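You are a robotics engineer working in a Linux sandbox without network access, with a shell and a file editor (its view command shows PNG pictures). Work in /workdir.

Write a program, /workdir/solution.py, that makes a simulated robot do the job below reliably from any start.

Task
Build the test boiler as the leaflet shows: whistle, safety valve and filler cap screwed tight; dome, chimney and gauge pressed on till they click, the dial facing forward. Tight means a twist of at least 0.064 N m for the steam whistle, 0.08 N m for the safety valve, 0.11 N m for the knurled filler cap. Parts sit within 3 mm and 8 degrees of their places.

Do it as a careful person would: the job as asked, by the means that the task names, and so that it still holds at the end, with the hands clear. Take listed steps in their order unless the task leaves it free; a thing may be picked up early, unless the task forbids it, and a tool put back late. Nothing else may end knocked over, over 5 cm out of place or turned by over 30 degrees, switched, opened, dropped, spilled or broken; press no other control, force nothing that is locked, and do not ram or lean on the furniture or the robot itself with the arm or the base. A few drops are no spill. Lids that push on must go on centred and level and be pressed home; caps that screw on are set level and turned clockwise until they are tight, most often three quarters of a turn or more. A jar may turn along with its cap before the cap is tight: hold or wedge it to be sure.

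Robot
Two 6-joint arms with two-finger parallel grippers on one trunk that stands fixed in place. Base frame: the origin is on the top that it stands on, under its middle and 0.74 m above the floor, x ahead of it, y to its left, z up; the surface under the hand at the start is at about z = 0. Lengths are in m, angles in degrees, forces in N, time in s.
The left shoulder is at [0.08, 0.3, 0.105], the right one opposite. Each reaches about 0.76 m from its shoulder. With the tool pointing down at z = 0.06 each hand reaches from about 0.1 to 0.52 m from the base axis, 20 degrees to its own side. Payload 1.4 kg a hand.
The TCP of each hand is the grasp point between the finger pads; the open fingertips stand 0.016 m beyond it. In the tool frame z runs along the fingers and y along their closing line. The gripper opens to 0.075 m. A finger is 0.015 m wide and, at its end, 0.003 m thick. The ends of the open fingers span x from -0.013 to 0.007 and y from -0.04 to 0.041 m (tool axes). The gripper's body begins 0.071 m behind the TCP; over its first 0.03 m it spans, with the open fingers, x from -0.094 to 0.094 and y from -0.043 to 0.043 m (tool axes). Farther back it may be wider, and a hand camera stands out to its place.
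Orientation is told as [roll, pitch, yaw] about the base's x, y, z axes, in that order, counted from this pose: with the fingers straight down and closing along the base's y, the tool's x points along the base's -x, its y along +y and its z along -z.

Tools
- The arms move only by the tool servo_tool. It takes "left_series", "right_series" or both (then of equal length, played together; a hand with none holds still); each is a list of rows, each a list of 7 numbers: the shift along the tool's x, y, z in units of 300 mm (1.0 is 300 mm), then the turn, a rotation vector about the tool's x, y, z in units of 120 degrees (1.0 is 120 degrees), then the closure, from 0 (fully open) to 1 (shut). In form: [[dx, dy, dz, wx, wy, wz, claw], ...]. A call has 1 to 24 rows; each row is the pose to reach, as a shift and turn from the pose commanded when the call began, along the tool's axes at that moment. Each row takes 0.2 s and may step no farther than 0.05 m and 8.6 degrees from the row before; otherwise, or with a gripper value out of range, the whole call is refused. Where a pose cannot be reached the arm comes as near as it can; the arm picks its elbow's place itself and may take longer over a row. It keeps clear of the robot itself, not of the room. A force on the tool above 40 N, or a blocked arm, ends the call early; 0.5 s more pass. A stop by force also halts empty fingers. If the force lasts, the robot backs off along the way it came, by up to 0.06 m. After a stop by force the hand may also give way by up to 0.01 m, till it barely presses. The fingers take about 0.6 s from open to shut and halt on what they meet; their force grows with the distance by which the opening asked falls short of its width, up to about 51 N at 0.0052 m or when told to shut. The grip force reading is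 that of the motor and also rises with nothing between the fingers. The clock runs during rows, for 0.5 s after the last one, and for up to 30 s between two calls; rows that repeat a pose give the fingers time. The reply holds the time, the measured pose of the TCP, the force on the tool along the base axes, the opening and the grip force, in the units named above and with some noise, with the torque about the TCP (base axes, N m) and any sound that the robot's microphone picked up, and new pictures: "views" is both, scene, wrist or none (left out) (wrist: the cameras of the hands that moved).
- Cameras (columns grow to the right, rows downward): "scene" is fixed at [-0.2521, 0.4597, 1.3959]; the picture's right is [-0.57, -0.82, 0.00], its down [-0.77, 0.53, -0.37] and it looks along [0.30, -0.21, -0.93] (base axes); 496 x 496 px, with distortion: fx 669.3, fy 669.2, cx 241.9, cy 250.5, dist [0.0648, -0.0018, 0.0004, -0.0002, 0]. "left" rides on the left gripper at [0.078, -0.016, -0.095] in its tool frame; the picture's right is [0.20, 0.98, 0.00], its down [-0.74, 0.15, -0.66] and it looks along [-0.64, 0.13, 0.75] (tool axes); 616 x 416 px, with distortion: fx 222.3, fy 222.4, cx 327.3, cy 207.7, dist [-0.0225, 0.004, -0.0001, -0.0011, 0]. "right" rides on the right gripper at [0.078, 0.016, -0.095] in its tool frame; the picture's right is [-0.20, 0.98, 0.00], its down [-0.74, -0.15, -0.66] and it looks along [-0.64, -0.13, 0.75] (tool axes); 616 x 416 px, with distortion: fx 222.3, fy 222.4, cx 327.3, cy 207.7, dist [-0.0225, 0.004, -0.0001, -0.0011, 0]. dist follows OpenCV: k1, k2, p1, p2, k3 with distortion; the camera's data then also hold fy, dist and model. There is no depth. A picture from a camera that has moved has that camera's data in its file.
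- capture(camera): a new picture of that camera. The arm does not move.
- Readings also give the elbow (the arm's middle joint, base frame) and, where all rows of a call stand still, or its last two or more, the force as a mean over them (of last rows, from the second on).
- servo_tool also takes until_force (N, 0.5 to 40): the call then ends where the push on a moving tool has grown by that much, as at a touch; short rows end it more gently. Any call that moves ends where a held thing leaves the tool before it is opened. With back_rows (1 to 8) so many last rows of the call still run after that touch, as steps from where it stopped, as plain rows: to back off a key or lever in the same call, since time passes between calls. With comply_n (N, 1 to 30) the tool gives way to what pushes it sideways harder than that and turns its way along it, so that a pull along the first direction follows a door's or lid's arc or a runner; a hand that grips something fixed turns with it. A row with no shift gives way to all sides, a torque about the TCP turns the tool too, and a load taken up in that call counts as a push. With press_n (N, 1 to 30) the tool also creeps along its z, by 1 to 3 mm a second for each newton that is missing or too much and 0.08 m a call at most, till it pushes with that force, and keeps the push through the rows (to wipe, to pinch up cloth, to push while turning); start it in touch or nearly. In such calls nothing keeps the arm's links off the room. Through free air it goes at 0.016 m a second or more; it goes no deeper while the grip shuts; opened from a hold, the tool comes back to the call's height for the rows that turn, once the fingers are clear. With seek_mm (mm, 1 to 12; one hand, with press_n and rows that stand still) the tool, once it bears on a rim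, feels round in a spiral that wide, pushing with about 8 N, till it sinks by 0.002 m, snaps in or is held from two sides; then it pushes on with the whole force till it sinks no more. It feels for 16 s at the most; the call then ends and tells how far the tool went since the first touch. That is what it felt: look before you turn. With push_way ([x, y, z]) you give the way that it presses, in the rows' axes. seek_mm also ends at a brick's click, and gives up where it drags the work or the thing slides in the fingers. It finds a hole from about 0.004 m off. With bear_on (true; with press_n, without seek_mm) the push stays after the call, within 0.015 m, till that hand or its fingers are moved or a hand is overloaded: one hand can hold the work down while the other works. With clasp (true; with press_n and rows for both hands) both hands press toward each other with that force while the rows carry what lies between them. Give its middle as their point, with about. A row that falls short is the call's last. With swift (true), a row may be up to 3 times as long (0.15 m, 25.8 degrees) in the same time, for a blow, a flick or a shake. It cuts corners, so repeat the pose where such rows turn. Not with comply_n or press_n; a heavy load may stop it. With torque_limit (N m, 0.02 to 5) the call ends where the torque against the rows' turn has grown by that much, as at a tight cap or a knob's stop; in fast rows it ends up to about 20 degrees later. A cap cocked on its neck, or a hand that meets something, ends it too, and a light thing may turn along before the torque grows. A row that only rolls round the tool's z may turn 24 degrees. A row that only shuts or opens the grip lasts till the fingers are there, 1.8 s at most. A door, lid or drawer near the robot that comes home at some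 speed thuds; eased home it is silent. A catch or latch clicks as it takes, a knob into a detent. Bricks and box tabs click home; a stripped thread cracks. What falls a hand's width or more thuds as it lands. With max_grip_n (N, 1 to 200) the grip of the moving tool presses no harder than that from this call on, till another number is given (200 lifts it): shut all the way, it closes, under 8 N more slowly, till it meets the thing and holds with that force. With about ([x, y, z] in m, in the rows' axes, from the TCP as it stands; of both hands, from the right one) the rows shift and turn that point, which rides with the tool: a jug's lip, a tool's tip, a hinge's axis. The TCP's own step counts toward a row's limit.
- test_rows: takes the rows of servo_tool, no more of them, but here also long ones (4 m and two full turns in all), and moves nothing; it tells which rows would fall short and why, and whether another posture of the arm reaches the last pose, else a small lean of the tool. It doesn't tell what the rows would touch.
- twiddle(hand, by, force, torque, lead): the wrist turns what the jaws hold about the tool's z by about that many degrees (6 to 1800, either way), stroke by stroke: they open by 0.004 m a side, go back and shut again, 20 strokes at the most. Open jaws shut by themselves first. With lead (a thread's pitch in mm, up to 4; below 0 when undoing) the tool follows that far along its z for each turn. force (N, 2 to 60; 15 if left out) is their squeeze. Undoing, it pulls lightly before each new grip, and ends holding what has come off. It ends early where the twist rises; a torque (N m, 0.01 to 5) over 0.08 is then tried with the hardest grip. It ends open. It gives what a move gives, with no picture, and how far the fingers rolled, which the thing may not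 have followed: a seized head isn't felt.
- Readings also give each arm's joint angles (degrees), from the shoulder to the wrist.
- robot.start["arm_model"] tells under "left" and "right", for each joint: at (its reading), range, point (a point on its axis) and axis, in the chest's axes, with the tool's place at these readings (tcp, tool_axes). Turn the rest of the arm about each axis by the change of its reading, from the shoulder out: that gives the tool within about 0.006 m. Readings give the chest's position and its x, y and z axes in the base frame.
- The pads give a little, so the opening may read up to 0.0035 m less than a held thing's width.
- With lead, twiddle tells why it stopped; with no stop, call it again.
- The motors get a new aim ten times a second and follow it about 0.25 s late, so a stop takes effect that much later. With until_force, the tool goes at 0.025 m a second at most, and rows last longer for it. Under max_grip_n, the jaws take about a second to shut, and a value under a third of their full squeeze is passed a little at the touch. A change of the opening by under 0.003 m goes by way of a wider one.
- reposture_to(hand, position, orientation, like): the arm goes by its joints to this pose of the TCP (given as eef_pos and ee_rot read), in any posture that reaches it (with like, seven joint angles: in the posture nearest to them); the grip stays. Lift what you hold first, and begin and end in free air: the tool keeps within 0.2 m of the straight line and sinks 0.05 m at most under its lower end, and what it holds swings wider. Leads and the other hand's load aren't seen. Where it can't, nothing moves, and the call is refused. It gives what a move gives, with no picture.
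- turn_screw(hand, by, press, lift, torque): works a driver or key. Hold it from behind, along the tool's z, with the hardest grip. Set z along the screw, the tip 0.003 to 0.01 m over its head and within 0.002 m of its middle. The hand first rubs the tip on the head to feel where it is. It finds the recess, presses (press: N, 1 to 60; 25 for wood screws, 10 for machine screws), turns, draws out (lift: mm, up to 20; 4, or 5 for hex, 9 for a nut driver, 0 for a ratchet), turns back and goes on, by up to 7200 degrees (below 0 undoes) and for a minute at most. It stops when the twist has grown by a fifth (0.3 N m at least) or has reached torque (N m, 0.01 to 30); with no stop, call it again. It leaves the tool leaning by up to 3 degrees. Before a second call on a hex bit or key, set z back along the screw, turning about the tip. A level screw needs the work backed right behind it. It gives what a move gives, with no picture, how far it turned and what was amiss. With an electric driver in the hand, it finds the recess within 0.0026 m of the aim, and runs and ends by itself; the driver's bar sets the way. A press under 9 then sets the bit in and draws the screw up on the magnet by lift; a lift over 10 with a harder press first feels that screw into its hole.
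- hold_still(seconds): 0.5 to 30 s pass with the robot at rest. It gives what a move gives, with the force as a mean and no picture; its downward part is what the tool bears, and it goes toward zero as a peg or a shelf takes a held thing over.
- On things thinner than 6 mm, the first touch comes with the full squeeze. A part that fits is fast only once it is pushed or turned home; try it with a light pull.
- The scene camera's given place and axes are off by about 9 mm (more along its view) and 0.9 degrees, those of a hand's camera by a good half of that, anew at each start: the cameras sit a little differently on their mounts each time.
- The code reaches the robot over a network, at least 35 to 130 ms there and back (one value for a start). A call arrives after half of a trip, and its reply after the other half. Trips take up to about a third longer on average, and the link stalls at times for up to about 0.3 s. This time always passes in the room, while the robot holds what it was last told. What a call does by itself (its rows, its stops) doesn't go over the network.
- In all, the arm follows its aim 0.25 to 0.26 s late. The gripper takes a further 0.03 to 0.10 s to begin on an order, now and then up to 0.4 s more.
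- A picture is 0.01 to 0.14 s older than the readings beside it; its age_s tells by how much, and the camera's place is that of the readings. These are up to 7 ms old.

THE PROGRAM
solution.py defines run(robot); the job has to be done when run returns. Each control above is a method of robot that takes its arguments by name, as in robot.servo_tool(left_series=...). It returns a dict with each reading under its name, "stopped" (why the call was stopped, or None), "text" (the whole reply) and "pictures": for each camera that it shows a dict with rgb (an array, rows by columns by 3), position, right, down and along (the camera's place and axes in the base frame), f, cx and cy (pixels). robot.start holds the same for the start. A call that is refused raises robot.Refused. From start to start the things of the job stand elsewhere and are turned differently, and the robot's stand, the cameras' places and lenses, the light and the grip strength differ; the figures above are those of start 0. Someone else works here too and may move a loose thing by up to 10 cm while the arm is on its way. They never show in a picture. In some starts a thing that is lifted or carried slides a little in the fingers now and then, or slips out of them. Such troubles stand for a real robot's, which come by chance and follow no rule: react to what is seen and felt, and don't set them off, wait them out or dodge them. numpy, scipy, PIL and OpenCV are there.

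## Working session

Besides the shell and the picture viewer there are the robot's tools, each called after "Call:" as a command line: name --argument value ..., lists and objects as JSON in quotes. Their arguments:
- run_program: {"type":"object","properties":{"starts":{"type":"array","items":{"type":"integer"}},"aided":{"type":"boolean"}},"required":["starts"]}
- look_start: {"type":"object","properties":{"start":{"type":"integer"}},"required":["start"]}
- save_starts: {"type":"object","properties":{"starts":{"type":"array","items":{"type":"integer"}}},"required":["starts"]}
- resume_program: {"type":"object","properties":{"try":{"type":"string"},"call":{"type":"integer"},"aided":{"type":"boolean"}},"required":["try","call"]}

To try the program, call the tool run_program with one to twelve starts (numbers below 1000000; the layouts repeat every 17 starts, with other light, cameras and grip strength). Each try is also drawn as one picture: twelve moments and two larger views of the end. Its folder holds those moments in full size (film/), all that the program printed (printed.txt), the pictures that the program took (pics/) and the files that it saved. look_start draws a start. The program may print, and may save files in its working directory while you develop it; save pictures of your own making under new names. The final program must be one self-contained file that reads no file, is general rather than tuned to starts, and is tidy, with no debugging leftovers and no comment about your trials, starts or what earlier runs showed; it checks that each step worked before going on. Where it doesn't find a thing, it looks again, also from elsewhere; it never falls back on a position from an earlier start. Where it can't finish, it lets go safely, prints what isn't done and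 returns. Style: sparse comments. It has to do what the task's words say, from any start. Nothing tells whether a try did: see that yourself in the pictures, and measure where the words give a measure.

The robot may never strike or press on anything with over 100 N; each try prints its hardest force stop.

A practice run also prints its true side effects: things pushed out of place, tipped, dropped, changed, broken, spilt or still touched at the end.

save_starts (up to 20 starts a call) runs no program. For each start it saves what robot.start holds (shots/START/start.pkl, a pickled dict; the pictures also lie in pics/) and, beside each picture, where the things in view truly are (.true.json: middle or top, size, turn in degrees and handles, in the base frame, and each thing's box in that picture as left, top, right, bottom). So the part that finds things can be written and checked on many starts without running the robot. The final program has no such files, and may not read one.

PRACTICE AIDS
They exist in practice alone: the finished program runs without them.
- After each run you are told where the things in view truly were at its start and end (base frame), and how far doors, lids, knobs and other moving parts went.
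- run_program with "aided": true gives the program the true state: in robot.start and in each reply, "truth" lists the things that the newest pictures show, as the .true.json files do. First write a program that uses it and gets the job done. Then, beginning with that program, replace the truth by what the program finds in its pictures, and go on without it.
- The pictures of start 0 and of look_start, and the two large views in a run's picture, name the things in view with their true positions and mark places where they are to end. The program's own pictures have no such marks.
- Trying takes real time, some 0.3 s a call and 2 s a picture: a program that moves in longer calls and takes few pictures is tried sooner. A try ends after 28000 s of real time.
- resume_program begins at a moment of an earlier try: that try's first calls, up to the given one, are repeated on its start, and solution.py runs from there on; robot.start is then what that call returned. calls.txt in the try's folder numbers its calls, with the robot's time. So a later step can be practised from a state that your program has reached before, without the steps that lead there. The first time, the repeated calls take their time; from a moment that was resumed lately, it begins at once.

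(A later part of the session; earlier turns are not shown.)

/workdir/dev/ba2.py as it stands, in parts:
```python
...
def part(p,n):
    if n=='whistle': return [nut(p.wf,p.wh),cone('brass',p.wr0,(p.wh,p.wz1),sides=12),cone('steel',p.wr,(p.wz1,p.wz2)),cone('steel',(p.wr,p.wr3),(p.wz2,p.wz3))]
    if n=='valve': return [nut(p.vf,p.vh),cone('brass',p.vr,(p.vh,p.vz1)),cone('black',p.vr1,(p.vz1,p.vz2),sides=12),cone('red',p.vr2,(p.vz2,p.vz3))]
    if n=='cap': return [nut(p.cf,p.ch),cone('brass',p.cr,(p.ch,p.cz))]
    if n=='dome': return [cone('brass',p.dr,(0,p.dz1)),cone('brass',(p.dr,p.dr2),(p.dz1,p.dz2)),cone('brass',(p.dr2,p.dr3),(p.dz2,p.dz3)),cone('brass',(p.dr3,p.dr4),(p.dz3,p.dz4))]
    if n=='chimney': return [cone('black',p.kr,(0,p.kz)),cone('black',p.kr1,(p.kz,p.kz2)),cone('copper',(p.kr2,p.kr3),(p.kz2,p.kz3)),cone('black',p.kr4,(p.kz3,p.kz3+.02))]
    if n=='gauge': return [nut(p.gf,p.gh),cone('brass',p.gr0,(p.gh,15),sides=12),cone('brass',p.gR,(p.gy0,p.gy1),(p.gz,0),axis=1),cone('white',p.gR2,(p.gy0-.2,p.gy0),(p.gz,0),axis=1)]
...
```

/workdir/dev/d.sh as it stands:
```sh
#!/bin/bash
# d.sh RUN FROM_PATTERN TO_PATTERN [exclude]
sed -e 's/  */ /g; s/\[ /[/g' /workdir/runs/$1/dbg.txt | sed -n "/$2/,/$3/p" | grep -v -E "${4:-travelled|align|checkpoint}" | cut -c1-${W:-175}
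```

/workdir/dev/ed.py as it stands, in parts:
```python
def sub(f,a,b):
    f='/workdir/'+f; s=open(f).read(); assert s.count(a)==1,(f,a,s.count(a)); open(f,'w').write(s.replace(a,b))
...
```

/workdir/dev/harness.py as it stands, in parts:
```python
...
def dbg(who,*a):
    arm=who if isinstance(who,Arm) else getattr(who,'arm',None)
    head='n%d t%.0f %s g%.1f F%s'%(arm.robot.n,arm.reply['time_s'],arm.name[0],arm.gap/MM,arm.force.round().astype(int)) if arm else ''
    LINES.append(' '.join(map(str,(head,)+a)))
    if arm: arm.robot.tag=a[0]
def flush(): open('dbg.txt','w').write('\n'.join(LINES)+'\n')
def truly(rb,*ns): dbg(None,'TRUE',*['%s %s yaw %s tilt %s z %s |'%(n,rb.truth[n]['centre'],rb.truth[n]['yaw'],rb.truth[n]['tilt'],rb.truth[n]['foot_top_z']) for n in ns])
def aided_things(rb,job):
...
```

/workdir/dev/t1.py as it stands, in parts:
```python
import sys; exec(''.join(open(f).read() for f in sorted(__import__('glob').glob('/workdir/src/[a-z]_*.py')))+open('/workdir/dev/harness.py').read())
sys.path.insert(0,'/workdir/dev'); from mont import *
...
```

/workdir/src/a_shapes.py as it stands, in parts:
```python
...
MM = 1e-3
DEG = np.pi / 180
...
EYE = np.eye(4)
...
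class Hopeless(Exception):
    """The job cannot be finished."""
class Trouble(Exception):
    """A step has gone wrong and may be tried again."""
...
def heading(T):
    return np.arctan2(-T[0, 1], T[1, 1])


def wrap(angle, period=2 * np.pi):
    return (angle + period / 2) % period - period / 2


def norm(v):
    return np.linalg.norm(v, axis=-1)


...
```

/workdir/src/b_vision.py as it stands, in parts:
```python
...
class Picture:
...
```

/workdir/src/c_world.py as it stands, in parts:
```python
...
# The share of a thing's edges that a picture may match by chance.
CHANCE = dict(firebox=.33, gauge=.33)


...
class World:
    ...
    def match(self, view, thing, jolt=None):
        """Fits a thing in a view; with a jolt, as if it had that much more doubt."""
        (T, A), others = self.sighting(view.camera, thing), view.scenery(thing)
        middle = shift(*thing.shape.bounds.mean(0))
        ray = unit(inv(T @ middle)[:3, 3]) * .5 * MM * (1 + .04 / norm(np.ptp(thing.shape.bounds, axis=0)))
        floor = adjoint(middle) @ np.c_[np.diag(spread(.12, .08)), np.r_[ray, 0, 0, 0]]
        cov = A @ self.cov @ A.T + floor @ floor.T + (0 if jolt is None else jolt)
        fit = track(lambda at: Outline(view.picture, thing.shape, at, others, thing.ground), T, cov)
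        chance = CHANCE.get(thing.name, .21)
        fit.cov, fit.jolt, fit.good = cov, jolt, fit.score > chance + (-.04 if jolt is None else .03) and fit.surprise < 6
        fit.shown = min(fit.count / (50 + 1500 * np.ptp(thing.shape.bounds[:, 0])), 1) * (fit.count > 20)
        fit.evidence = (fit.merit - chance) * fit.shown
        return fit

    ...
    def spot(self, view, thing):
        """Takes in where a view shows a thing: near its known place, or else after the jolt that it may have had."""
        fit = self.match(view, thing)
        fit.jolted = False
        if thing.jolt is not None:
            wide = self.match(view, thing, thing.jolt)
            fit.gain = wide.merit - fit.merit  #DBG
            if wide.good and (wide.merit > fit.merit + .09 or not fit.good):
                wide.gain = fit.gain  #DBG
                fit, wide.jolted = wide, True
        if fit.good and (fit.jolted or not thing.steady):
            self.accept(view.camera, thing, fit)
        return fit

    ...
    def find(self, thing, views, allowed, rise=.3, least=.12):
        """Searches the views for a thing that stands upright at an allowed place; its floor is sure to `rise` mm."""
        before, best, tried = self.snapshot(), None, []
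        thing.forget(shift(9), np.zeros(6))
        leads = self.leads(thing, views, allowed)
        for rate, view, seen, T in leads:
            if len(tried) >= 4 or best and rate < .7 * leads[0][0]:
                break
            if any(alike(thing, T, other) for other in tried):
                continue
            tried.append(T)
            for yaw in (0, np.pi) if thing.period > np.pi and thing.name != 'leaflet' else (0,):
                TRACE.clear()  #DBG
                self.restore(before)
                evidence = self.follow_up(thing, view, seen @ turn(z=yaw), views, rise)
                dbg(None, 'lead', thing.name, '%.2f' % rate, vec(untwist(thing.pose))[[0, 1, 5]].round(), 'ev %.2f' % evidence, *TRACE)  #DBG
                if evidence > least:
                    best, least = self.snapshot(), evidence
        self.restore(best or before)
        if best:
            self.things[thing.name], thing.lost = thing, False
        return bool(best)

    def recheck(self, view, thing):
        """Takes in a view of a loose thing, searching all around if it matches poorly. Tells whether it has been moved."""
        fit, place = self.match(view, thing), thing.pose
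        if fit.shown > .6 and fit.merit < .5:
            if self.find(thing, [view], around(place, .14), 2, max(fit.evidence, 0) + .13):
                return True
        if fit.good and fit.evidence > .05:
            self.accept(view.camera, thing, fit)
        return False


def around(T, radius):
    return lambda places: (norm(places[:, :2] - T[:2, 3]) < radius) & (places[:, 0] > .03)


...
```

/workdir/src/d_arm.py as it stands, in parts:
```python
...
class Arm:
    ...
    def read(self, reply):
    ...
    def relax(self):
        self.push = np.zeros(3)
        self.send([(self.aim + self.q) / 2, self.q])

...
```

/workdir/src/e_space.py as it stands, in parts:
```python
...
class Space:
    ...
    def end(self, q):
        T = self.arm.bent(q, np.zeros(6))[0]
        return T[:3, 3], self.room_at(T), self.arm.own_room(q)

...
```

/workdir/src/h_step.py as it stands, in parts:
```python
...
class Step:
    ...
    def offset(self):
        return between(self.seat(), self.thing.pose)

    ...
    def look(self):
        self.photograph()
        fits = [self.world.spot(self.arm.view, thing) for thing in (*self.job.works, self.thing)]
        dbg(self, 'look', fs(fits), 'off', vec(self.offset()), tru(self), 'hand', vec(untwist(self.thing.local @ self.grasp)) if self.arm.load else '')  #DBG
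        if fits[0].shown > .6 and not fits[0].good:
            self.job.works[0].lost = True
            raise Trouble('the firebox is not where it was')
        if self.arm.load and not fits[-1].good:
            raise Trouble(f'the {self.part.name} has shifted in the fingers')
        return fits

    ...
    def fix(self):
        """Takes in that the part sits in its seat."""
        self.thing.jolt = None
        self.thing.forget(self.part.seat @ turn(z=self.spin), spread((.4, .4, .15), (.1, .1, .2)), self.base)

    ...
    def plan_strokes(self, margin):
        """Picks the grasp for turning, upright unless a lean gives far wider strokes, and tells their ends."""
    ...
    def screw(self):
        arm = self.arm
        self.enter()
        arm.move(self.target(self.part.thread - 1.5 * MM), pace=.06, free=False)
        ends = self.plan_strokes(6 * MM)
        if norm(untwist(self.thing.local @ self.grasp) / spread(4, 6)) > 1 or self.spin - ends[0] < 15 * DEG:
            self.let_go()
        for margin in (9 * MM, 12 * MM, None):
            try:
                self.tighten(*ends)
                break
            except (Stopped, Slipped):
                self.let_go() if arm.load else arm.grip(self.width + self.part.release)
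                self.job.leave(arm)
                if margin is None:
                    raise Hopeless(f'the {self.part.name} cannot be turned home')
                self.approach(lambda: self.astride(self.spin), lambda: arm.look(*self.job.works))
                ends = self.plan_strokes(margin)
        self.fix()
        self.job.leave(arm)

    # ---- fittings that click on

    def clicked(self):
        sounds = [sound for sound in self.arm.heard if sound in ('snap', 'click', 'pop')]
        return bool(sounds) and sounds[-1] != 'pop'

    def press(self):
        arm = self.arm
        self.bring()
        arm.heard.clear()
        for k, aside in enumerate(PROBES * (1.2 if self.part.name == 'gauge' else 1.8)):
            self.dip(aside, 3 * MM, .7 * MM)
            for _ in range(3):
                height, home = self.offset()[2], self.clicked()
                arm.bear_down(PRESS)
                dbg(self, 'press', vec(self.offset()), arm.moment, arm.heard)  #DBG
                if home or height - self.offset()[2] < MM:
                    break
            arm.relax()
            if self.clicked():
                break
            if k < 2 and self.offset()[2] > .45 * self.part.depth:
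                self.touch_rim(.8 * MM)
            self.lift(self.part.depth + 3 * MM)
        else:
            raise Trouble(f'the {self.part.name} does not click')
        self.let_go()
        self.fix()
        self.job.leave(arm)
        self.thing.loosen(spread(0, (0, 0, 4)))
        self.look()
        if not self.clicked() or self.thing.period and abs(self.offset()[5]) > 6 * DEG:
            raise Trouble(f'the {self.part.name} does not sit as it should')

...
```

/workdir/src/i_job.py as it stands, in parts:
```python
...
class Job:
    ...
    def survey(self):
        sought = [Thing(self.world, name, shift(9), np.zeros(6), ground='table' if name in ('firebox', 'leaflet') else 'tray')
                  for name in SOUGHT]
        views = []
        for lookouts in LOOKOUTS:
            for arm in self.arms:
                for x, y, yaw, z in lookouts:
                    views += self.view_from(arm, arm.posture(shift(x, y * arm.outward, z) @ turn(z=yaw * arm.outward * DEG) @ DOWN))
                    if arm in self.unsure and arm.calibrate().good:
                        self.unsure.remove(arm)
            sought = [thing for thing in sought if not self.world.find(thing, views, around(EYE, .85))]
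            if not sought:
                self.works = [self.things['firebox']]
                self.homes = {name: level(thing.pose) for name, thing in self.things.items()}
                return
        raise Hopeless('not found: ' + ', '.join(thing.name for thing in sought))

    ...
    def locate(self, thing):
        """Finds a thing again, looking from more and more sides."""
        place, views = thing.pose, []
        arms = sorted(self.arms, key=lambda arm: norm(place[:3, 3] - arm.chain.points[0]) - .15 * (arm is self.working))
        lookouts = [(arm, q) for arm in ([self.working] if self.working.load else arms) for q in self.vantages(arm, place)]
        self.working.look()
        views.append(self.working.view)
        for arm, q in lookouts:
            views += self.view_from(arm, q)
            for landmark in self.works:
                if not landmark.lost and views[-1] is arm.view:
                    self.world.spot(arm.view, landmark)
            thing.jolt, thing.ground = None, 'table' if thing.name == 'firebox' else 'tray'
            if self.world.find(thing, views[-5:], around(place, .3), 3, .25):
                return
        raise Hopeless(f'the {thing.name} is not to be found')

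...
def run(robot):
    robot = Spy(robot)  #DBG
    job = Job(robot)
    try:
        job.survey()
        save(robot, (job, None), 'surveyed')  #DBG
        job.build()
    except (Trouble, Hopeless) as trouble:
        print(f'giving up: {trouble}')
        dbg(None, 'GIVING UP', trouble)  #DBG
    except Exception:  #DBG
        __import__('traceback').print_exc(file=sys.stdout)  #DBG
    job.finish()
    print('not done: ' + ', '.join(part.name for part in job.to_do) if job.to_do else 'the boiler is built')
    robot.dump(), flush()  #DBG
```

View /workdir/v/own.png

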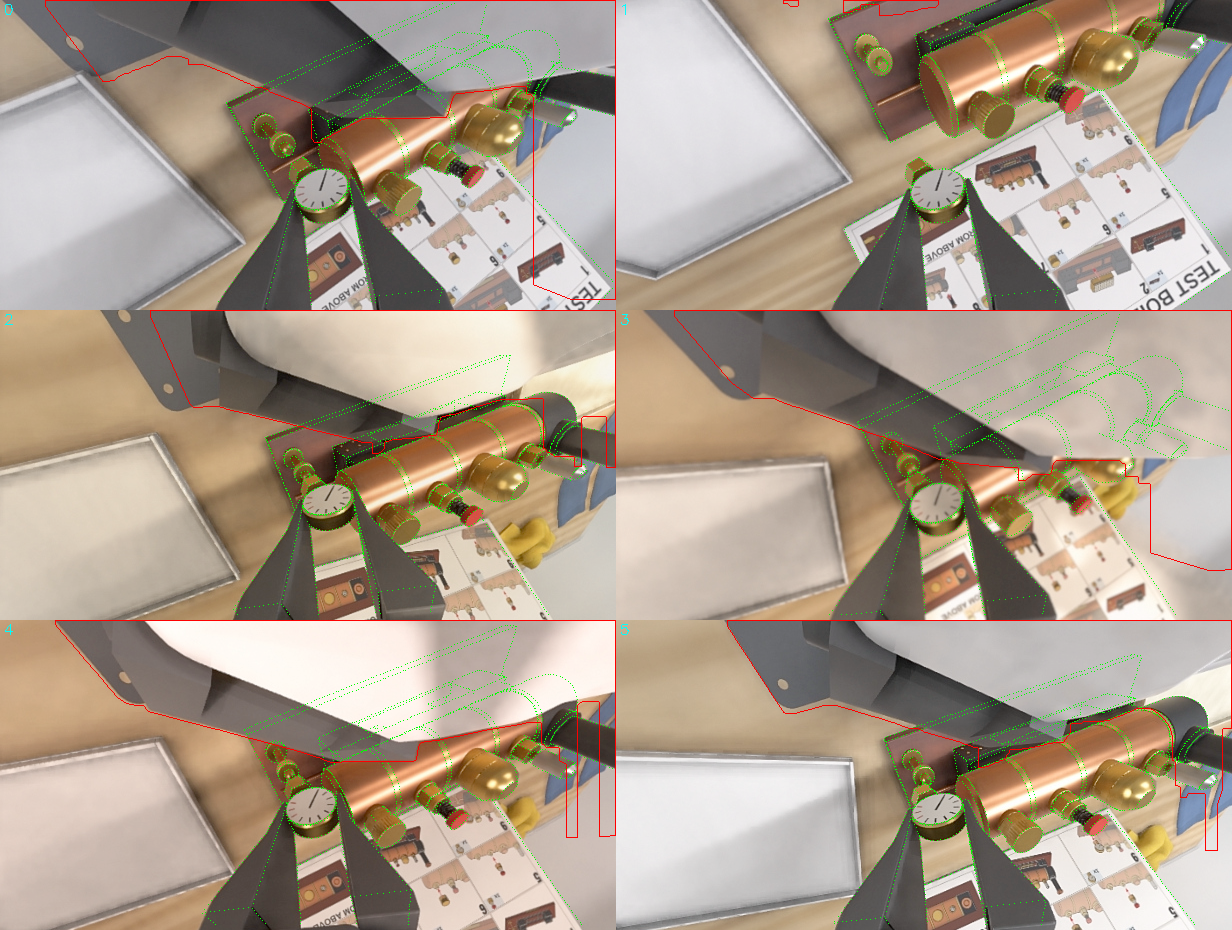

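```bash
cd /workdir; for s in 76 77 82 85 87; do echo == $s; sed -e 's/  */ /g; s/\[ /[/g' runs/032_start$s/dbg.txt | grep -E ' press |TROUBLE|TRUE (dome|chimney|gauge)' | cut -c1-135 | sed -e 's/^n[0-9]* //' | awk '{print}' | head -14; done
```

```text
== 76
t1092 l g29.0 F[0 -2 17] press [-1.35 -0.8 0.72 0.51 -3.54 0.25] [-0.08 -0.13 0.03] []
t1094 l g29.0 F[0 0 18] press [-0.55 -0.32 -0.6 0.48 -3.7 0.14] [-0.1 -0.03 -0.01] ['snap']
t1096 l g29.0 F[1 0 20] press [-0.48 -0.11 -0.71 0.48 -3.7 0.04] [-0.14 -0.01 -0.07] ['snap']
 TRUE dome [0.185, 0.205, 0.117] yaw -15.0 tilt 0 z [0.103, 0.131] | barrel [0.185, 0.205, 0.074] yaw -90.0 tilt 0 z [0.036, 0.112] |
t1177 l g21.0 F[-1 0 16] press [-0.64 -3.03 0.28 2.27 -1.73 0.12] [-0.07 -0.31 0.01] ['snap']
t1179 l g21.0 F[-1 0 17] press [-0.51 -3.18 -0.03 2.37 -1.75 0.22] [-0.02 -0.3 -0.05] ['snap']
 TRUE chimney [0.185, 0.292, 0.139] yaw -10.0 tilt 0 z [0.103, 0.175] | barrel [0.185, 0.206, 0.074] yaw -90.0 tilt 0 z [0.036, 0.112] 
t1254 r g11.1 F[0 1 18] press [3.3 -0.86 4.32 0.12 -0.86 0.15] [0.11 -0.01 0.02] []
t1256 r g11.1 F[0 0 18] press [3.1 -1.3 4.41 0.21 -0.86 0.22] [0.09 -0.01 -0.01] []
t1274 r g11.1 F[0 1 18] press [2.74 0.24 4.62 0.26 -0.99 0.05] [0.07 -0.01 0.01] []
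t1276 r g11.1 F[0 0 18] press [2.65 -0.37 4.31 0.25 -1. 0.15] [0.09 -0.01 0.02] []
t1300 r g11.1 F[0 1 17] press [1.5 0.39 4.72 0.13 -1.02 0.14] [0.06 0.05 0.02] []
t1302 r g11.1 F[0 1 18] press [1.61 -0.42 4.62 0.13 -1.03 0.25] [0.12 0.02 0.01] []
t1315 r g11.1 F[-1 2 17] press [3.64 -0.27 4.78 0.16 -0.64 0.06] [0.1 -0.01 0.03] []
== 77
t1034 l g28.8 F[-1 1 17] press [-0.62 0.49 -1.19 -1.55 3.26 -0.1 ] [-0.27 -0.05 0.03] ['snap']
t1036 l g28.8 F[1 0 20] press [-0.7 0.54 -1.39 -1.55 3.26 -0.1 ] [-0.12 0. 0.02] ['snap']
 TRUE dome [0.185, 0.206, 0.117] yaw -116.0 tilt 0 z [0.103, 0.131] | barrel [0.185, 0.206, 0.074] yaw -90.0 tilt 0 z [0.036, 0.112] |
t1107 l g21.0 F[0 0 16] press [0.25 1.2 0.69 2.03 3.09 0.08] [-0.05 -0.26 -0.03] ['snap']
t1109 l g21.0 F[-2 1 17] press [0.32 1.15 -0.12 2.3 3.33 0.09] [-0.01 -0.25 -0.02] ['snap']
 TRUE chimney [0.185, 0.292, 0.139] yaw -9.0 tilt 0 z [0.103, 0.175] | barrel [0.185, 0.206, 0.074] yaw -90.0 tilt 0 z [0.036, 0.112] |
t1181 r g11.0 F[0 1 17] press [3.62 -0.54 4.74 0.29 -1.06 0.24] [0.12 0.03 0.01] []
t1183 r g11.0 F[1 1 18] press [3.41 -0.84 4.83 0.3 -1.05 0.33] [0.09 0.05 0.03] []
t1208 r g11.0 F[1 1 18] press [3.15 0.47 5.01 0.21 -0.95 0.25] [0.12 0.05 0.03] []
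t1210 r g11.0 F[0 0 18] press [3.31 0.17 4.8 0.21 -1.04 0.25] [0.12 0.05 0.02] []
t1230 r g11.0 F[1 1 16] press [1.86 -0.14 -2.83 -0.1 -2. -0.02] [0.2 -0.04 -0.03] ['snap']
t1232 r g11.0 F[0 0 18] press [1.92 -0.64 -3.15 -0.09 -2.09 0.08] [0.2 -0.1 0.03] ['snap']
 TRUE gauge [0.155, 0.077, 0.075] yaw -90.0 tilt 0 z [0.052, 0.097] | firebox [0.185, 0.195, 0.03] yaw -90.0 tilt 0 z [0.0, 0.06] |
== 82
t1104 l g28.8 F[0 -1 18] press [-0.7 0.92 -1.17 -2.64 2.42 -0.14] [-0.02 0.05 -0.03] ['snap']
t1106 l g28.8 F[1 0 22] press [-0.34 0.52 -1.37 -2.71 2.48 -0.34] [-0.06 0.04 0.04] ['snap']
 TRUE dome [0.185, 0.205, 0.117] yaw -148.0 tilt 0 z [0.103, 0.131] | barrel [0.185, 0.205, 0.074] yaw -90.0 tilt 0 z [0.036, 0.112] |
t1178 l g21.1 F[-1 2 18] press [-0.26 0.36 -0.15 2.26 3.52 -0.31] [-0.11 -0.37 -0.02] ['snap']
t1180 l g21.1 F[-3 2 19] press [1.69 -0.86 -0.37 2.01 3.09 -0.22] [-0.22 -0.36 -0.02] ['snap']
 TRUE chimney [0.186, 0.291, 0.139] yaw -10.0 tilt 0 z [0.103, 0.175] | barrel [0.185, 0.205, 0.074] yaw -90.0 tilt 0 z [0.036, 0.112] 
t1245 r g11.2 F[0 1 19] press [1.86 -2. -2.06 -0.48 -1.8 0.16] [0.17 0.02 0.02] ['snap']
 TRUE gauge [0.155, 0.077, 0.075] yaw -90.0 tilt 0 z [0.052, 0.097] | firebox [0.185, 0.195, 0.03] yaw -90.0 tilt 0 z [0.0, 0.06] |
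== 85
t1024 l g28.6 F[0 -1 16] press [-0.48 0.02 -0.52 -2.56 1.84 -0.22] [-0.07 0.03 -0.01] ['snap']
t1026 l g28.6 F[0 -1 19] press [-0.85 0.3 -0.72 -2.56 1.85 -0.12] [0. 0.07 0.01] ['snap']
 TRUE dome [0.185, 0.205, 0.117] yaw -158.0 tilt 0 z [0.103, 0.131] | barrel [0.185, 0.205, 0.074] yaw -90.0 tilt 0 z [0.036, 0.112] |
t1085 l g20.9 F[0 0 20] press [0.88 -0.08 -0.01 2.67 -3.07 0.04] [-0.03 -0.18 -0.03] []
t1087 l g20.9 F[-1 2 20] press [0.56 0.21 -0.66 2.8 -3.24 0.04] [0.01 -0.19 -0.03] []
t1107 l g20.9 F[0 0 19] press [0.85 0.08 0.05 2.46 -2.91 0.28] [-0.02 -0.14 -0.07] []
t1109 l g20.9 F[1 0 18] press [0.8 0.18 -0.23 2.54 -2.96 0.28] [0.01 -0.14 -0.03] []
t1123 l g20.9 F[0 -1 18] press [0.56 0.32 0.22 3.19 -3.6 0.32] [-0.02 -0.13 -0.01] []
t1125 l g20.9 F[0 -1 19] press [0.53 0.33 -0.24 3.35 -3.71 0.23] [-0.05 -0.19 -0.02] []
t1140 l g20.9 F[-1 0 18] press [0.58 0.51 0. 2.48 -2.85 0.22] [-0.09 -0.33 0.02] ['snap']
t1142 l g20.9 F[-1 1 19] press [0.45 0.4 -0.77 2.56 -2.91 0.13] [-0.06 -0.26 0.01] ['snap']
 TRUE chimney [0.185, 0.291, 0.139] yaw -11.0 tilt 0 z [0.103, 0.175] | barrel [0.185, 0.205, 0.074] yaw -90.0 tilt 0 z [0.036, 0.112] 
t1214 l g10.9 F[-1 -1 21] press [-0.52 -1.42 -1.89 -1.29 1.55 -0.08] [-0.04 -0.1 0.06] ['snap']
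t1216 l g10.9 F[0 0 20] press [-0.52 -1.42 -1.99 -1.29 1.55 -0.08] [-0.1 -0.03 0. ] ['snap']
== 87
t102 l g0.2 F[0 -2 -1] TROUBLE the burner has slipped out of the fingers
t225 l g0.0 F[1 0 -1] TROUBLE the barrel has slipped out of the fingers
t834 r g39.1 F[2 2 1] TROUBLE moved: cap
t1378 l g28.8 F[-1 -1 16] press [0.71 -0.74 -1.82 -0.05 3.27 0.06] [0.09 -0.29 0. ] ['snap']
t1380 l g28.8 F[-1 -1 20] press [0.57 -0.61 -1.92 -0.05 3.26 0.16] [0.15 -0.38 -0.02] ['snap']
 TRUE dome [0.185, 0.205, 0.117] yaw 160.0 tilt 0 z [0.103, 0.131] | barrel [0.185, 0.205, 0.074] yaw -90.0 tilt 0 z [0.036, 0.112] |
t1448 l g21.2 F[-1 0 18] press [-1.57 -1.81 -0.49 1.31 -2.97 0.24] [-0.5 -0.27 0.03] ['snap']
 TRUE chimney [0.185, 0.291, 0.139] yaw -15.0 tilt 0 z [0.103, 0.175] | barrel [0.185, 0.205, 0.074] yaw -90.0 tilt 0 z [0.036, 0.112] 
t1523 r g11.0 F[1 1 19] press [2.88 -0.57 5.11 0.07 -0.9 0.09] [0.07 0.05 0.01] []
t1525 r g11.0 F[0 1 19] press [2.99 -1.07 4.9 0.06 -0.92 0.19] [0.07 0.05 -0.01] []
t1539 r g11.0 F[0 0 17] press [1.57 -0.71 -2.96 -0.12 -1.65 0.26] [0.17 -0.09 -0.02] ['snap']
t1541 r g11.0 F[0 0 18] press [1.37 -1. -3.07 -0.12 -1.65 0.27] [0.11 -0.05 -0.03] ['snap']
 TRUE gauge [0.155, 0.077, 0.075] yaw -90.0 tilt 0 z [0.052, 0.097] | firebox [0.185, 0.195, 0.03] yaw -90.0 tilt 0 z [0.0, 0.06] |
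```

```bash
cd /workdir; cat > dev/tight.py <<'EOF'
import sys,re,glob
for f in sorted(glob.glob('/workdir/runs/%s_*/dbg.txt'%sys.argv[1])):
    cur=None; D={}; sunk={}; dips={}
    for l in open(f):
        l=re.sub(r'\s+',' ',l).replace('[ ','[').replace(' ]',']')
        m=re.search(r'PLAN (\w+)',l)
        if m: cur=m.group(1)
        m=re.search(r' stroke (\d+) \[(\S+) (\S+) (\S+)\] (\S+) (\d)',l)
        if m: D.setdefault(cur,[]).append((int(m.group(1)),float(m.group(4))))
        if ' dipped ' in l: dips[cur]=dips.get(cur,0)+1
    print(f.split('/')[-2][4:],' | '.join('%s n%d %d° free%.2f end %s'%(k[:2],len(v),v[-1][0],sorted(x[1] for x in v[:5])[len(v[:5])//2],','.join('%.2f'%x[1] for x in v[-3:])) for k,v in D.items()),'dips',*dips.values())
EOF
python3 dev/tight.py 032; W=160 dev/d.sh 032_start87 PLAN.cap TRUE.cap 'travelled|checkpoint|stroke|back|align|true' | head -24
```

```text
start76 wh n16 1530° free0.06 end 0.07,0.26,0.29 | va n10 1485° free0.06 end 0.02,0.19,0.39 | ca n10 1485° free0.06 end 0.05,0.23,0.35 dips 1 2 2 2 1 1 7
start77 wh n11 1530° free0.04 end 0.02,0.26,0.31 | va n11 1530° free0.05 end 0.05,0.36,0.41 | ca n11 1530° free0.05 end 0.04,0.39,0.34 dips 1 2 2 2 1 1 3
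start78 wh n11 1530° free0.04 end 0.04,0.22,0.20 | va n15 1530° free0.05 end 0.11,0.30,0.34 | ca n30 1495° free0.08 end 0.05,0.23,0.34 dips 1 2 2 2 1 1 36
start79 wh n11 1530° free0.07 end 0.12,0.36,0.35 | va n15 1530° free0.07 end 0.08,0.27,0.36 | ca n31 1540° free0.06 end 0.11,0.30,0.37 dips 1 2 2 2 1 1
start80 wh n11 1530° free0.03 end 0.03,0.23,0.19 | va n16 1530° free0.03 end 0.06,0.37,0.41 | ca n31 1540° free0.05 end 0.16,0.32,0.31 dips 1 2 2 2 1 1 24
start82 wh n12 1530° free0.06 end 0.06,0.31,0.28 | va n11 1530° free0.05 end 0.13,0.40,0.28 | ca n11 1530° free0.05 end 0.00,0.44,0.48 dips 1 2 2 2 1 1 1
start85 wh n12 1530° free0.06 end 0.08,0.31,0.23 | va n11 1530° free0.07 end 0.05,0.36,0.36 | ca n11 1530° free0.08 end 0.07,0.40,0.30 dips 1 2 2 2 1 4 1
start87 wh n11 1530° free0.07 end 0.14,0.25,0.20 | va n11 1530° free0.06 end 0.09,0.37,0.36 | ca n49 1470° free0.05 end 0.08,0.21,0.21 dips 1 2 2 2 1 1 2
start90 wh n12 1575° free0.07 end 0.29,0.26,0.28 | va n11 1530° free0.06 end 0.04,0.33,0.30 | ca n26 1505° free0.05 end 0.07,0.22,0.47 dips 1 2 2 2 1 1
start92 wh n11 1530° free0.05 end 0.03,0.25,0.26 | va n13 1530° free0.05 end 0.11,0.48,0.50 | ca n22 1495° free0.06 end 0.10,0.22,0.44 dips 1 2 2 2 1 1 60
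n359 t67 r g75.0 F[0 1 -2] PLAN cap [0.8 -2.97 24.46 -131.89 101.2 23.26] 60 
 lead firebox 0.65 [181. 209. -91.] ev 0.02 35/716
 lead firebox 0.65 [202. 208. 79.] ev -1.00 13/559
 lead firebox 0.58 [197. 249. 86.] ev -1.00 25/647
 lead firebox 0.58 [197. 249. -94.] ev -1.00 23/744
 lead firebox 0.56 [175. 223. 91.] ev 0.03 36/381
 lead firebox 0.56 [162. 227. -83.] ev -1.00 37/598
 lead cap 0.95 [117. -175. 23.] ev 0.43 64/124
 lead gauge 0.38 [136. -234. 173.] ev -1.00 18/220
 lead gauge 0.38 [136. -234. -7.] ev -1.00 10/192
 lead gauge 0.34 [121. -231. 173.] ev -1.00 14/241
 lead gauge 0.34 [121. -231. -7.] ev -1.00 9/201
 lead gauge 0.34 [149. -236. 172.] ev -1.00 17/230
 lead gauge 0.34 [149. -236. -8.] ev -1.00 10/190
n368 t834 r g39.1 F[2 2 1] TROUBLE moved: cap
n369 t840 r g39.1 F[0 0 -2] PLAN cap [-3.08 0. 24.46 0. 160. 0. ] 165 
 lead firebox 0.60 [177. 201. 91.] ev 0.16 49/448
 lead firebox 0.60 [177. 201. -89.] ev 0.18 50/593
 lead firebox 0.43 [176. 131. 88.] ev -1.00 17/582
 lead firebox 0.43 [176. 131. -92.] ev -1.00 15/717
 lead firebox 0.42 [204. 172. -105.] ev -1.00 12/608
 lead firebox 0.42 [204. 172. 75.] ev -1.00 10/396
 lead gauge 0.36 [124. -228. 168.] ev -1.00 30/191
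 lead gauge 0.36 [124. -228. -12.] ev -1.00 11/192
```

```bash
cd /workdir; W=190 dev/d.sh 032_start76 PLAN.gauge TRUE.gauge 'travelled|checkpoint|lead' | sed -e 's/\[[0-9.]* n[0-9]* s[0-9.]*\] \[[0-9.]* n[0-9]* s[0-9.]*\]//; s/ hand .*//; s/^n\([0-9]*\) t[0-9]* r g[0-9.]*/\1/' | grep -v align | head -48
```

```text
551 F[1 1 -3] PLAN gauge [3.76 -0. 39.44 -177.27 0. 31.26] 0 
558 F[1 1 1] sight [0.48 n253 s0.4 g0.00] [11.51 1.96 41.45 -0.24 -0.23 -0.69] err[3.4 10.2 0.2] tilt0
560 F[0 0 2] sight [0.50 n263 s0.7 g0.00] [6.07 -1.69 13.14 0.55 -0.06 0.17] err[3.3 10.2 0.2] tilt0
562 F[1 -1 2] sight [0.47 n278 s1.1 g0.01] [0.84 -2.21 -1.2 0.73 -0.19 0.2 ] err[3.2 10.2 0.2] tilt0
564 F[0 0 0] sight [0.48 n278 s1.8 g0.01] [0.09 -1.85 -0.56 0.34 -0.04 -0.05] err[3.1 10.1 0.2] tilt0
566 F[0 1 -1] held [0.37 n222 s1.7] [1.23 -0.33 -1.33 -0.18 -0.18 -0.07] err[3.1 9.9 0.2] tilt1 swell 0.008
568 F[0 0 -2] lifted [0.40 n216 s0.7 g0.03] [1.23 -0.33 -1.33 -0.18 -0.18 -0.07] err[1.2 9.3 1.2] tilt1
572 F[-1 -3 -2] look  [0.39 n226 s1.3 g0.03] off [-0.04 1.9 63.71 0.06 -0.06 0.27] err[1.6 12. -0.9] tilt1
574 F[2 3 0] look  [0.35 n227 s1.3 g0.04] off [-0.14 -0.79 24.33 -0.07 -1.1 -0.02] err[0.1 2.6 -2.3] tilt1
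576 F[0 2 2] look  [0.33 n228 s1.2 g0.05] off [1.02 -1.03 6.92 -0.05 -1.22 -0.03] err[-0.2 2.5 -1.7] tilt1
579 F[0 0 -1] look  [0.34 n227 s1.1 g0.04] off [0.93 -0.53 8.09 0.25 -0.1 0.21] err[0.2 2.1 -1.5] tilt0
582 F[0 -1 0] look  [0.36 n227 s1.2 g0.02] off [-0.12 -0.58 13.63 0.24 0.8 0.07] err[0.2 1.8 -1. ] tilt1
583 F[-1 -4 1] dipped [0. 0.] [0.48 -0.14 6.33 -0.02 -0.25 0.02] [0.1563, 0.0726, 0.0992] []
584 F[-1 -4 1] true err[0.7 2.6 -2.3] tilt1
585 F[0 1 18] press [3.3 -0.86 4.32 0.12 -0.86 0.15] [0.11 -0.01 0.02] []
586 F[0 0 18] press [3.1 -1.3 4.41 0.21 -0.86 0.22] [0.09 -0.01 -0.01] []
587 F[0 0 1] sounded [0.46 -0.88 7.2 0.09 -0.05 0.19] err[-0.1 2.6 -1.4] tilt0
590 F[0 -2 -2] look  [0.35 n226 s1.1 g0.03] off [0.43 -0.56 8.95 0.1 -0.02 0.12] err[0.3 2.6 -1.7] tilt0
592 F[-1 0 0] look  [0.35 n224 s1.0 g0.02] off [-0.44 -0.13 10.05 0.26 0.25 0. ] err[-0.4 2.3 -1.6] tilt1
593 F[-1 -2 2] dipped [0. 0.] [0.06 -0.46 6.53 0.12 -0.29 0.03] [0.1563, 0.0729, 0.0995] []
594 F[-1 -2 2] true err[-0.7 2.1 -2.1] tilt0
595 F[0 1 18] press [2.74 0.24 4.62 0.26 -0.99 0.05] [0.07 -0.01 0.01] []
596 F[0 0 18] press [2.65 -0.37 4.31 0.25 -1. 0.15] [0.09 -0.01 0.02] []
597 F[0 -1 0] sounded [0.17 -1.58 7.19 0.22 -0.22 0.2 ] err[-1.8 1.9 -1.4] tilt0
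600 F[0 -1 -2] look  [0.34 n219 s1.0 g0.04] off [-1.17 -0.78 9.35 0.06 0.13 -0.1 ] err[0. 2.1 -1.3] tilt1
602 F[1 0 -1] look  [0.33 n227 s1.1 g0.03] off [-2.66 0.96 11.14 0.22 0.52 -0.04] err[-0.3 2.5 -1.5] tilt1
604 F[0 1 0] look  [0.34 n227 s1.1 g0.03] off [-1.52 0.58 11.49 0.23 0.41 -0.03] err[-0.7 1.4 -1.1] tilt1
605 F[-1 -2 1] dipped [1.2 0. ] [-1.07 0.6 6.44 0. -0.33 0.01] [0.1575, 0.0744, 0.0992] []
606 F[-1 -2 1] true err[-0.5 2.2 -2.2] tilt1
607 F[0 1 17] press [1.5 0.39 4.72 0.13 -1.02 0.14] [0.06 0.05 0.02] []
608 F[0 1 18] press [1.61 -0.42 4.62 0.13 -1.03 0.25] [0.12 0.02 0.01] []
612 F[0 -1 -2] look  [0.36 n223 s1.0 g0.03] off [0.69 0.22 10.95 0.25 0.69 -0.11] err[-0. 2. -0.7] tilt1
613 F[-1 -3 2] dipped [-1.2 0. ] [0.96 -0.11 6.79 0.12 0.06 0. ] [0.1568, 0.0721, 0.0994] []
614 F[-1 -3 2] true err[-0.3 2. -1.8] tilt1
615 F[-1 2 17] press [3.64 -0.27 4.78 0.16 -0.64 0.06] [0.1 -0.01 0.03] []
616 F[1 2 18] press [3.54 -0.68 4.78 0.16 -0.64 0.16] [0.12 0.01 -0.01] []
620 F[0 0 0] look  [0.36 n219 s1.0 g0.02] off [0.14 -1.35 10.25 0.08 0.21 0.04] err[-0.5 1.8 -1.4] tilt1
621 F[-1 -4 1] dipped [0. 1.2] [0.64 -0.47 6.84 -0.05 -0.33 -0.03] [0.1563, 0.0727, 0.0995] []
622 F[-1 -4 1] true err[0.4 1.5 -1.8] tilt1
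623 F[-1 0 17] press [3.24 -1.08 4.52 0.07 -1.06 0.1 ] [0.12 -0.06 0.02] []
624 F[0 1 18] press [3.12 -1.69 4.71 0.08 -1.05 0.19] [0.07 -0.04 0. ] []
629 F[-1 -1 -3] look  [0.34 n222 s1.1 g0.04] off [-0.76 0.83 9.45 0.05 0.3 0.14] err[-0.3 1.6 -1.2] tilt1
630 F[0 -1 1] dipped [0. -1.2] [-0.13 0.7 6.55 -0.08 -0.15 0.07] [0.1578, 0.0734, 0.0993] []
631 F[0 -1 1] true err[-0.4 1.2 -1.1] tilt1
632 F[0 2 18] press [1.93 0.04 4.62 -0.02 -0.83 0.32] [0.1 0.06 -0.02] []
633 F[-1 0 18] press [2.22 0.04 4.53 -0.02 -0.82 0.32] [0.1 0.02 0.02] []
637 F[0 -1 -2] look  [0.35 n225 s1.1 g0.02] off [-2.2 -0.57 10.97 -0.04 0.38 -0.23] err[0.3 2.1 -1.6] tilt1
638 F[0 -2 1] dipped [2.28 0.72] [-1.66 -0.65 6.02 -0.28 -0.35 -0.28] [0.1565, 0.0751, 0.099] []
```

```bash
cd /workdir; export OMP_NUM_THREADS=1; cat > /tmp/e2.py <<'EOF'
exec(open('/workdir/dev/ed.py').read())
sub('src/c_world.py','''CHANCE = dict(firebox=.33, gauge=.33)
''','''CHANCE = dict(firebox=.33, gauge=.33)
''')
sub('src/c_world.py','''        fit.cov, fit.jolt, fit.good = cov, jolt, fit.score > chance + (-.04 if jolt is None else .03) and fit.surprise < 6
''','''        enough = chance + .03 if jolt is not None else .2 if thing.name == 'firebox' else chance - .04
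        fit.cov, fit.jolt, fit.good = cov, jolt, fit.score > enough and fit.surprise < 6
''')
sub('src/c_world.py','''            for yaw in (0, np.pi) if thing.period > np.pi and thing.name != 'leaflet' else (0,):
''','''            flips = thing.period > np.pi and thing.name != 'leaflet' and allowed(np.array([[*T[:3, 3], heading(T) + np.pi]]))[0]
            for yaw in (0, np.pi) if flips else (0,):
''')
sub('src/c_world.py',"around(place, .14), 2,","around(thing, .14), 2,")
sub('src/c_world.py','''        fit, place = self.match(view, thing), thing.pose
''','''        fit = self.match(view, thing)
''')
sub('src/c_world.py','''def around(T, radius):
    return lambda places: (norm(places[:, :2] - T[:2, 3]) < radius) & (places[:, 0] > .03)
''','''def on_table(places):
    return (norm(places[:, :2]) < .85) & (places[:, 0] > .03)


def around(thing, radius):
    """Allows places near a thing's own; the long things do not turn end for end."""
    T, swing = thing.pose, (60 if thing.name in ('firebox', 'barrel') else 180) * DEG
    return lambda places: on_table(places) & (norm(places[:, :2] - T[:2, 3]) < radius) & (abs(wrap(places[:, 3] - heading(T))) <= swing)
''')
sub('src/i_job.py',"around(EYE, .85))","on_table)")
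sub('src/i_job.py','''            for landmark in self.works:
                if not landmark.lost and views[-1] is arm.view:
                    self.world.spot(arm.view, landmark)
            thing.jolt, thing.ground = None, 'table' if thing.name == 'firebox' else 'tray'
            if self.world.find(thing, views[-5:], around(place, .3), 3, .25):
                return
''','''            for landmark in self.works if views[-1] is arm.view else ():
                landmark.lost = landmark.lost and self.world.match(arm.view, landmark).evidence < .05
                if not landmark.lost:
                    self.world.spot(arm.view, landmark)
            if not thing.lost:
                return
            thing.jolt, thing.ground = None, 'table' if thing.name == 'firebox' else 'tray'
            if self.world.find(thing, views[-5:], around(thing, .3), 3, .25):
                return
''')
sub('src/h_step.py','''        if fits[0].shown > .6 and not fits[0].good:
''','''        if fits[0].shown > .6 and not any(fit.good for fit in fits[:-1]):
''')
sub('src/h_step.py','''                if home or height - self.offset()[2] < MM:
                    break
            arm.relax()
            if self.clicked():
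                break
''','''                missed = self.offset()[2] < -6 * MM
                if home or missed or height - self.offset()[2] < MM:
                    break
            arm.relax()
            if self.clicked():
                break
            if missed:
                self.job.works[0].lost = True
                raise Trouble(f'the {self.part.name} has met no stud')
''')
sub('src/h_step.py','''                ends = self.plan_strokes(margin)
        self.fix()
''','''                ends = self.plan_strokes(margin)
        if 'crack' in arm.heard:
            raise Hopeless(f'the thread of the {self.part.name} is stripped')
        self.fix()
''')
sub('src/i_job.py','''    except (Trouble, Hopeless) as trouble:
        print(f'giving up: {trouble}')
        dbg(None, 'GIVING UP', trouble)  #DBG
    except Exception:  #DBG
        __import__('traceback').print_exc(file=sys.stdout)  #DBG
''','''    except Exception as trouble:
        print(f'giving up: {trouble}')
        dbg(None, 'GIVING UP', trouble)  #DBG
        __import__('traceback').print_exc(file=sys.stdout)  #DBG
''')
sub('dev/harness.py',"""for n in ns])""","""for n in ns if n in rb.truth])""")
EOF
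python3 /tmp/e2.py; grep -n "around(" src/* dev/*.py; ./build.sh dev/harness.py; cat dev/dry.py | head -70; grep -h checkpoint runs/032_start{78,79,80,90,92}/dbg.txt | grep chimney_done
```

```text
src/c_world.py:229:            if self.find(thing, [view], around(thing, .14), 2, max(fit.evidence, 0) + .13):
src/c_world.py:240:def around(thing, radius):
src/i_job.py:121:            if self.world.find(thing, views[-5:], around(thing, .3), 3, .25):
# ideal robot stub: checks the built program for reach and python errors (no real pictures). usage: dry.py START[:fault,fault] ...
import sys,pickle,copy,os,json,types,numpy as np
exec(open('/workdir/solution.py').read())
CUR={}; FAULTS=[]
def fault(k):
    k=k+'@'+CUR['step'].part.name if 'step' in CUR else k
    if k in FAULTS: FAULTS.remove(k); return True
_init=Step.__init__
def _i(s,*a,**k): _init(s,*a,**k); CUR.update(step=s,strokes=0)
Step.__init__=_i
def _match(s,view,thing,jolt=None):
    bad='step' in CUR and thing is CUR['step'].thing and jolt is None and (fault('held') if thing.steady else fault('unseen'))
    if bad: CUR['bad']=1
    elif jolt is not None and CUR.pop('bad',0): bad=True
    return types.SimpleNamespace(score=.5,count=100,surprise=1,good=not bad,merit=.6,shown=1,evidence=.3,T=EYE)
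World.match=_match
World.accept=lambda *a:None
def _find(s,thing,views,allowed,rise=.3,least=.12):
    T=CUR['rb'].true(thing.name) if thing.name in CUR['rb'].truth else CUR['default'][thing.name]
    thing.forget(T,spread((2,2,.3),(.1,.1,1))); s.things[thing.name]=thing; thing.lost=False; return True
World.find=_find
_spy=Spy.__init__
def _sp(s,r): _spy(s,r); CUR['rb']=s
Spy.__init__=_sp
Spy.dump=lambda s:None
slim=lambda r,dt:None
Arm.orient=lambda s,t:t.spin(.3)
_stroke=Step.stroke
def _s(s,a):
    if CUR['strokes']>3 and fault('stop'): CUR['halt']=1
    _stroke(s,a); CUR['strokes']+=a; return .4 if CUR['strokes']>1440*DEG else .05
Step.stroke=_s
_bring=Step.bring
def _b(s):
    if fault('slip'): CUR['slip']=1
    _bring(s)
Step.bring=_b
_lg=Step.let_go
def _l(s):
    s.arm.push=np.array([0,0,s.part.weight]); s.arm.move(s.target(0),free=False); _lg(s)
Step.let_go=_l
_dip=Step.dip
def _d(s,aside,*a):
    _dip(s,aside,*a)
    if aside[1]>.003: s.arm.move(s.target(s.part.depth-.0005,aside),free=False); return 0.
    s.arm.move(s.target(s.part.depth-.004,aside),free=False); return -.004
Step.dip=_d
Arm.strain=lambda s,q:np.zeros(6)
save=lambda *a:None
class Refused(Exception): pass
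class Rb:
    Refused=Refused
    def __init__(s,i):
        T={}
        if int(i)>33:
            s.start,log=pickle.load(open('/workdir/runs/031_start%s/log.pkl'%i,'rb'))
            for r in [s.start]+[l[2] for l in log]:
                for t in r.get('truth') or []: T[t['name']]=t
        else:
            s.start=pickle.load(open('/workdir/shots/%s/start.pkl'%i,'rb'))
            for j in (int(i),(int(i)+17)%34):
                for f in('scene','left','right'):
                    if os.path.exists('/workdir/shots/%d/start.pkl'%j):
                        for t in json.load(open('/workdir/shots/%d/pics/000_%s.true.json'%(j,f)))['things']: T.setdefault(t['name'],t)
        s.start['truth']=list(T.values()); s.r=copy.deepcopy(s.start); del s.r['pictures']; s.k={h:Chain(s.start,h) for h in('left','right')}
        s.aim={h:np.array(s.r[h+'_joint angles'])[s.k[h].real]*DEG for h in s.k}; s.q=copy.deepcopy(s.aim); s.pics=0
    def servo_tool(s,**kw):
        for h,k in s.k.items():
            if h+'_series' in kw:
                T=k.forward(s.aim[h])[0]; assert len(kw[h+'_series'])<=24
checkpoint chimney_done call 582
checkpoint chimney_done call 648
checkpoint chimney_done call 599
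checkpoint chimney_done call 557
checkpoint chimney_done call 570
```

```bash
cd /workdir; export OMP_NUM_THREADS=1; (timeout 500 python3 dev/dry.py 62 2>&1 | tail -4) & (timeout 500 python3 dev/dry.py 63:slip@gauge 2>&1 | tail -4); wait
```

```text
the boiler is built
62 t940 pics 122 cpu 46 ['corner [1 1] 10', 'corner [1 1] 10', 'sweep 27 107 187', 'sweep 62 92 202', 'sweep 62 92 122'] | []
the gauge has slipped out of the fingers
the boiler is built
63:slip@gauge t1008 pics 143 cpu 70 ['corner [1 1] 10', 'corner [1 1] 10', 'sweep 57 137 217', 'sweep 62 92 202', 'sweep 47 77 107'] | ['gauge [ 0. 0. 40.1 0. 180. 0. ] 0 relay', 'gauge [ 0. 0. 40.1 0. 180. 0. ] 0 relay']
```

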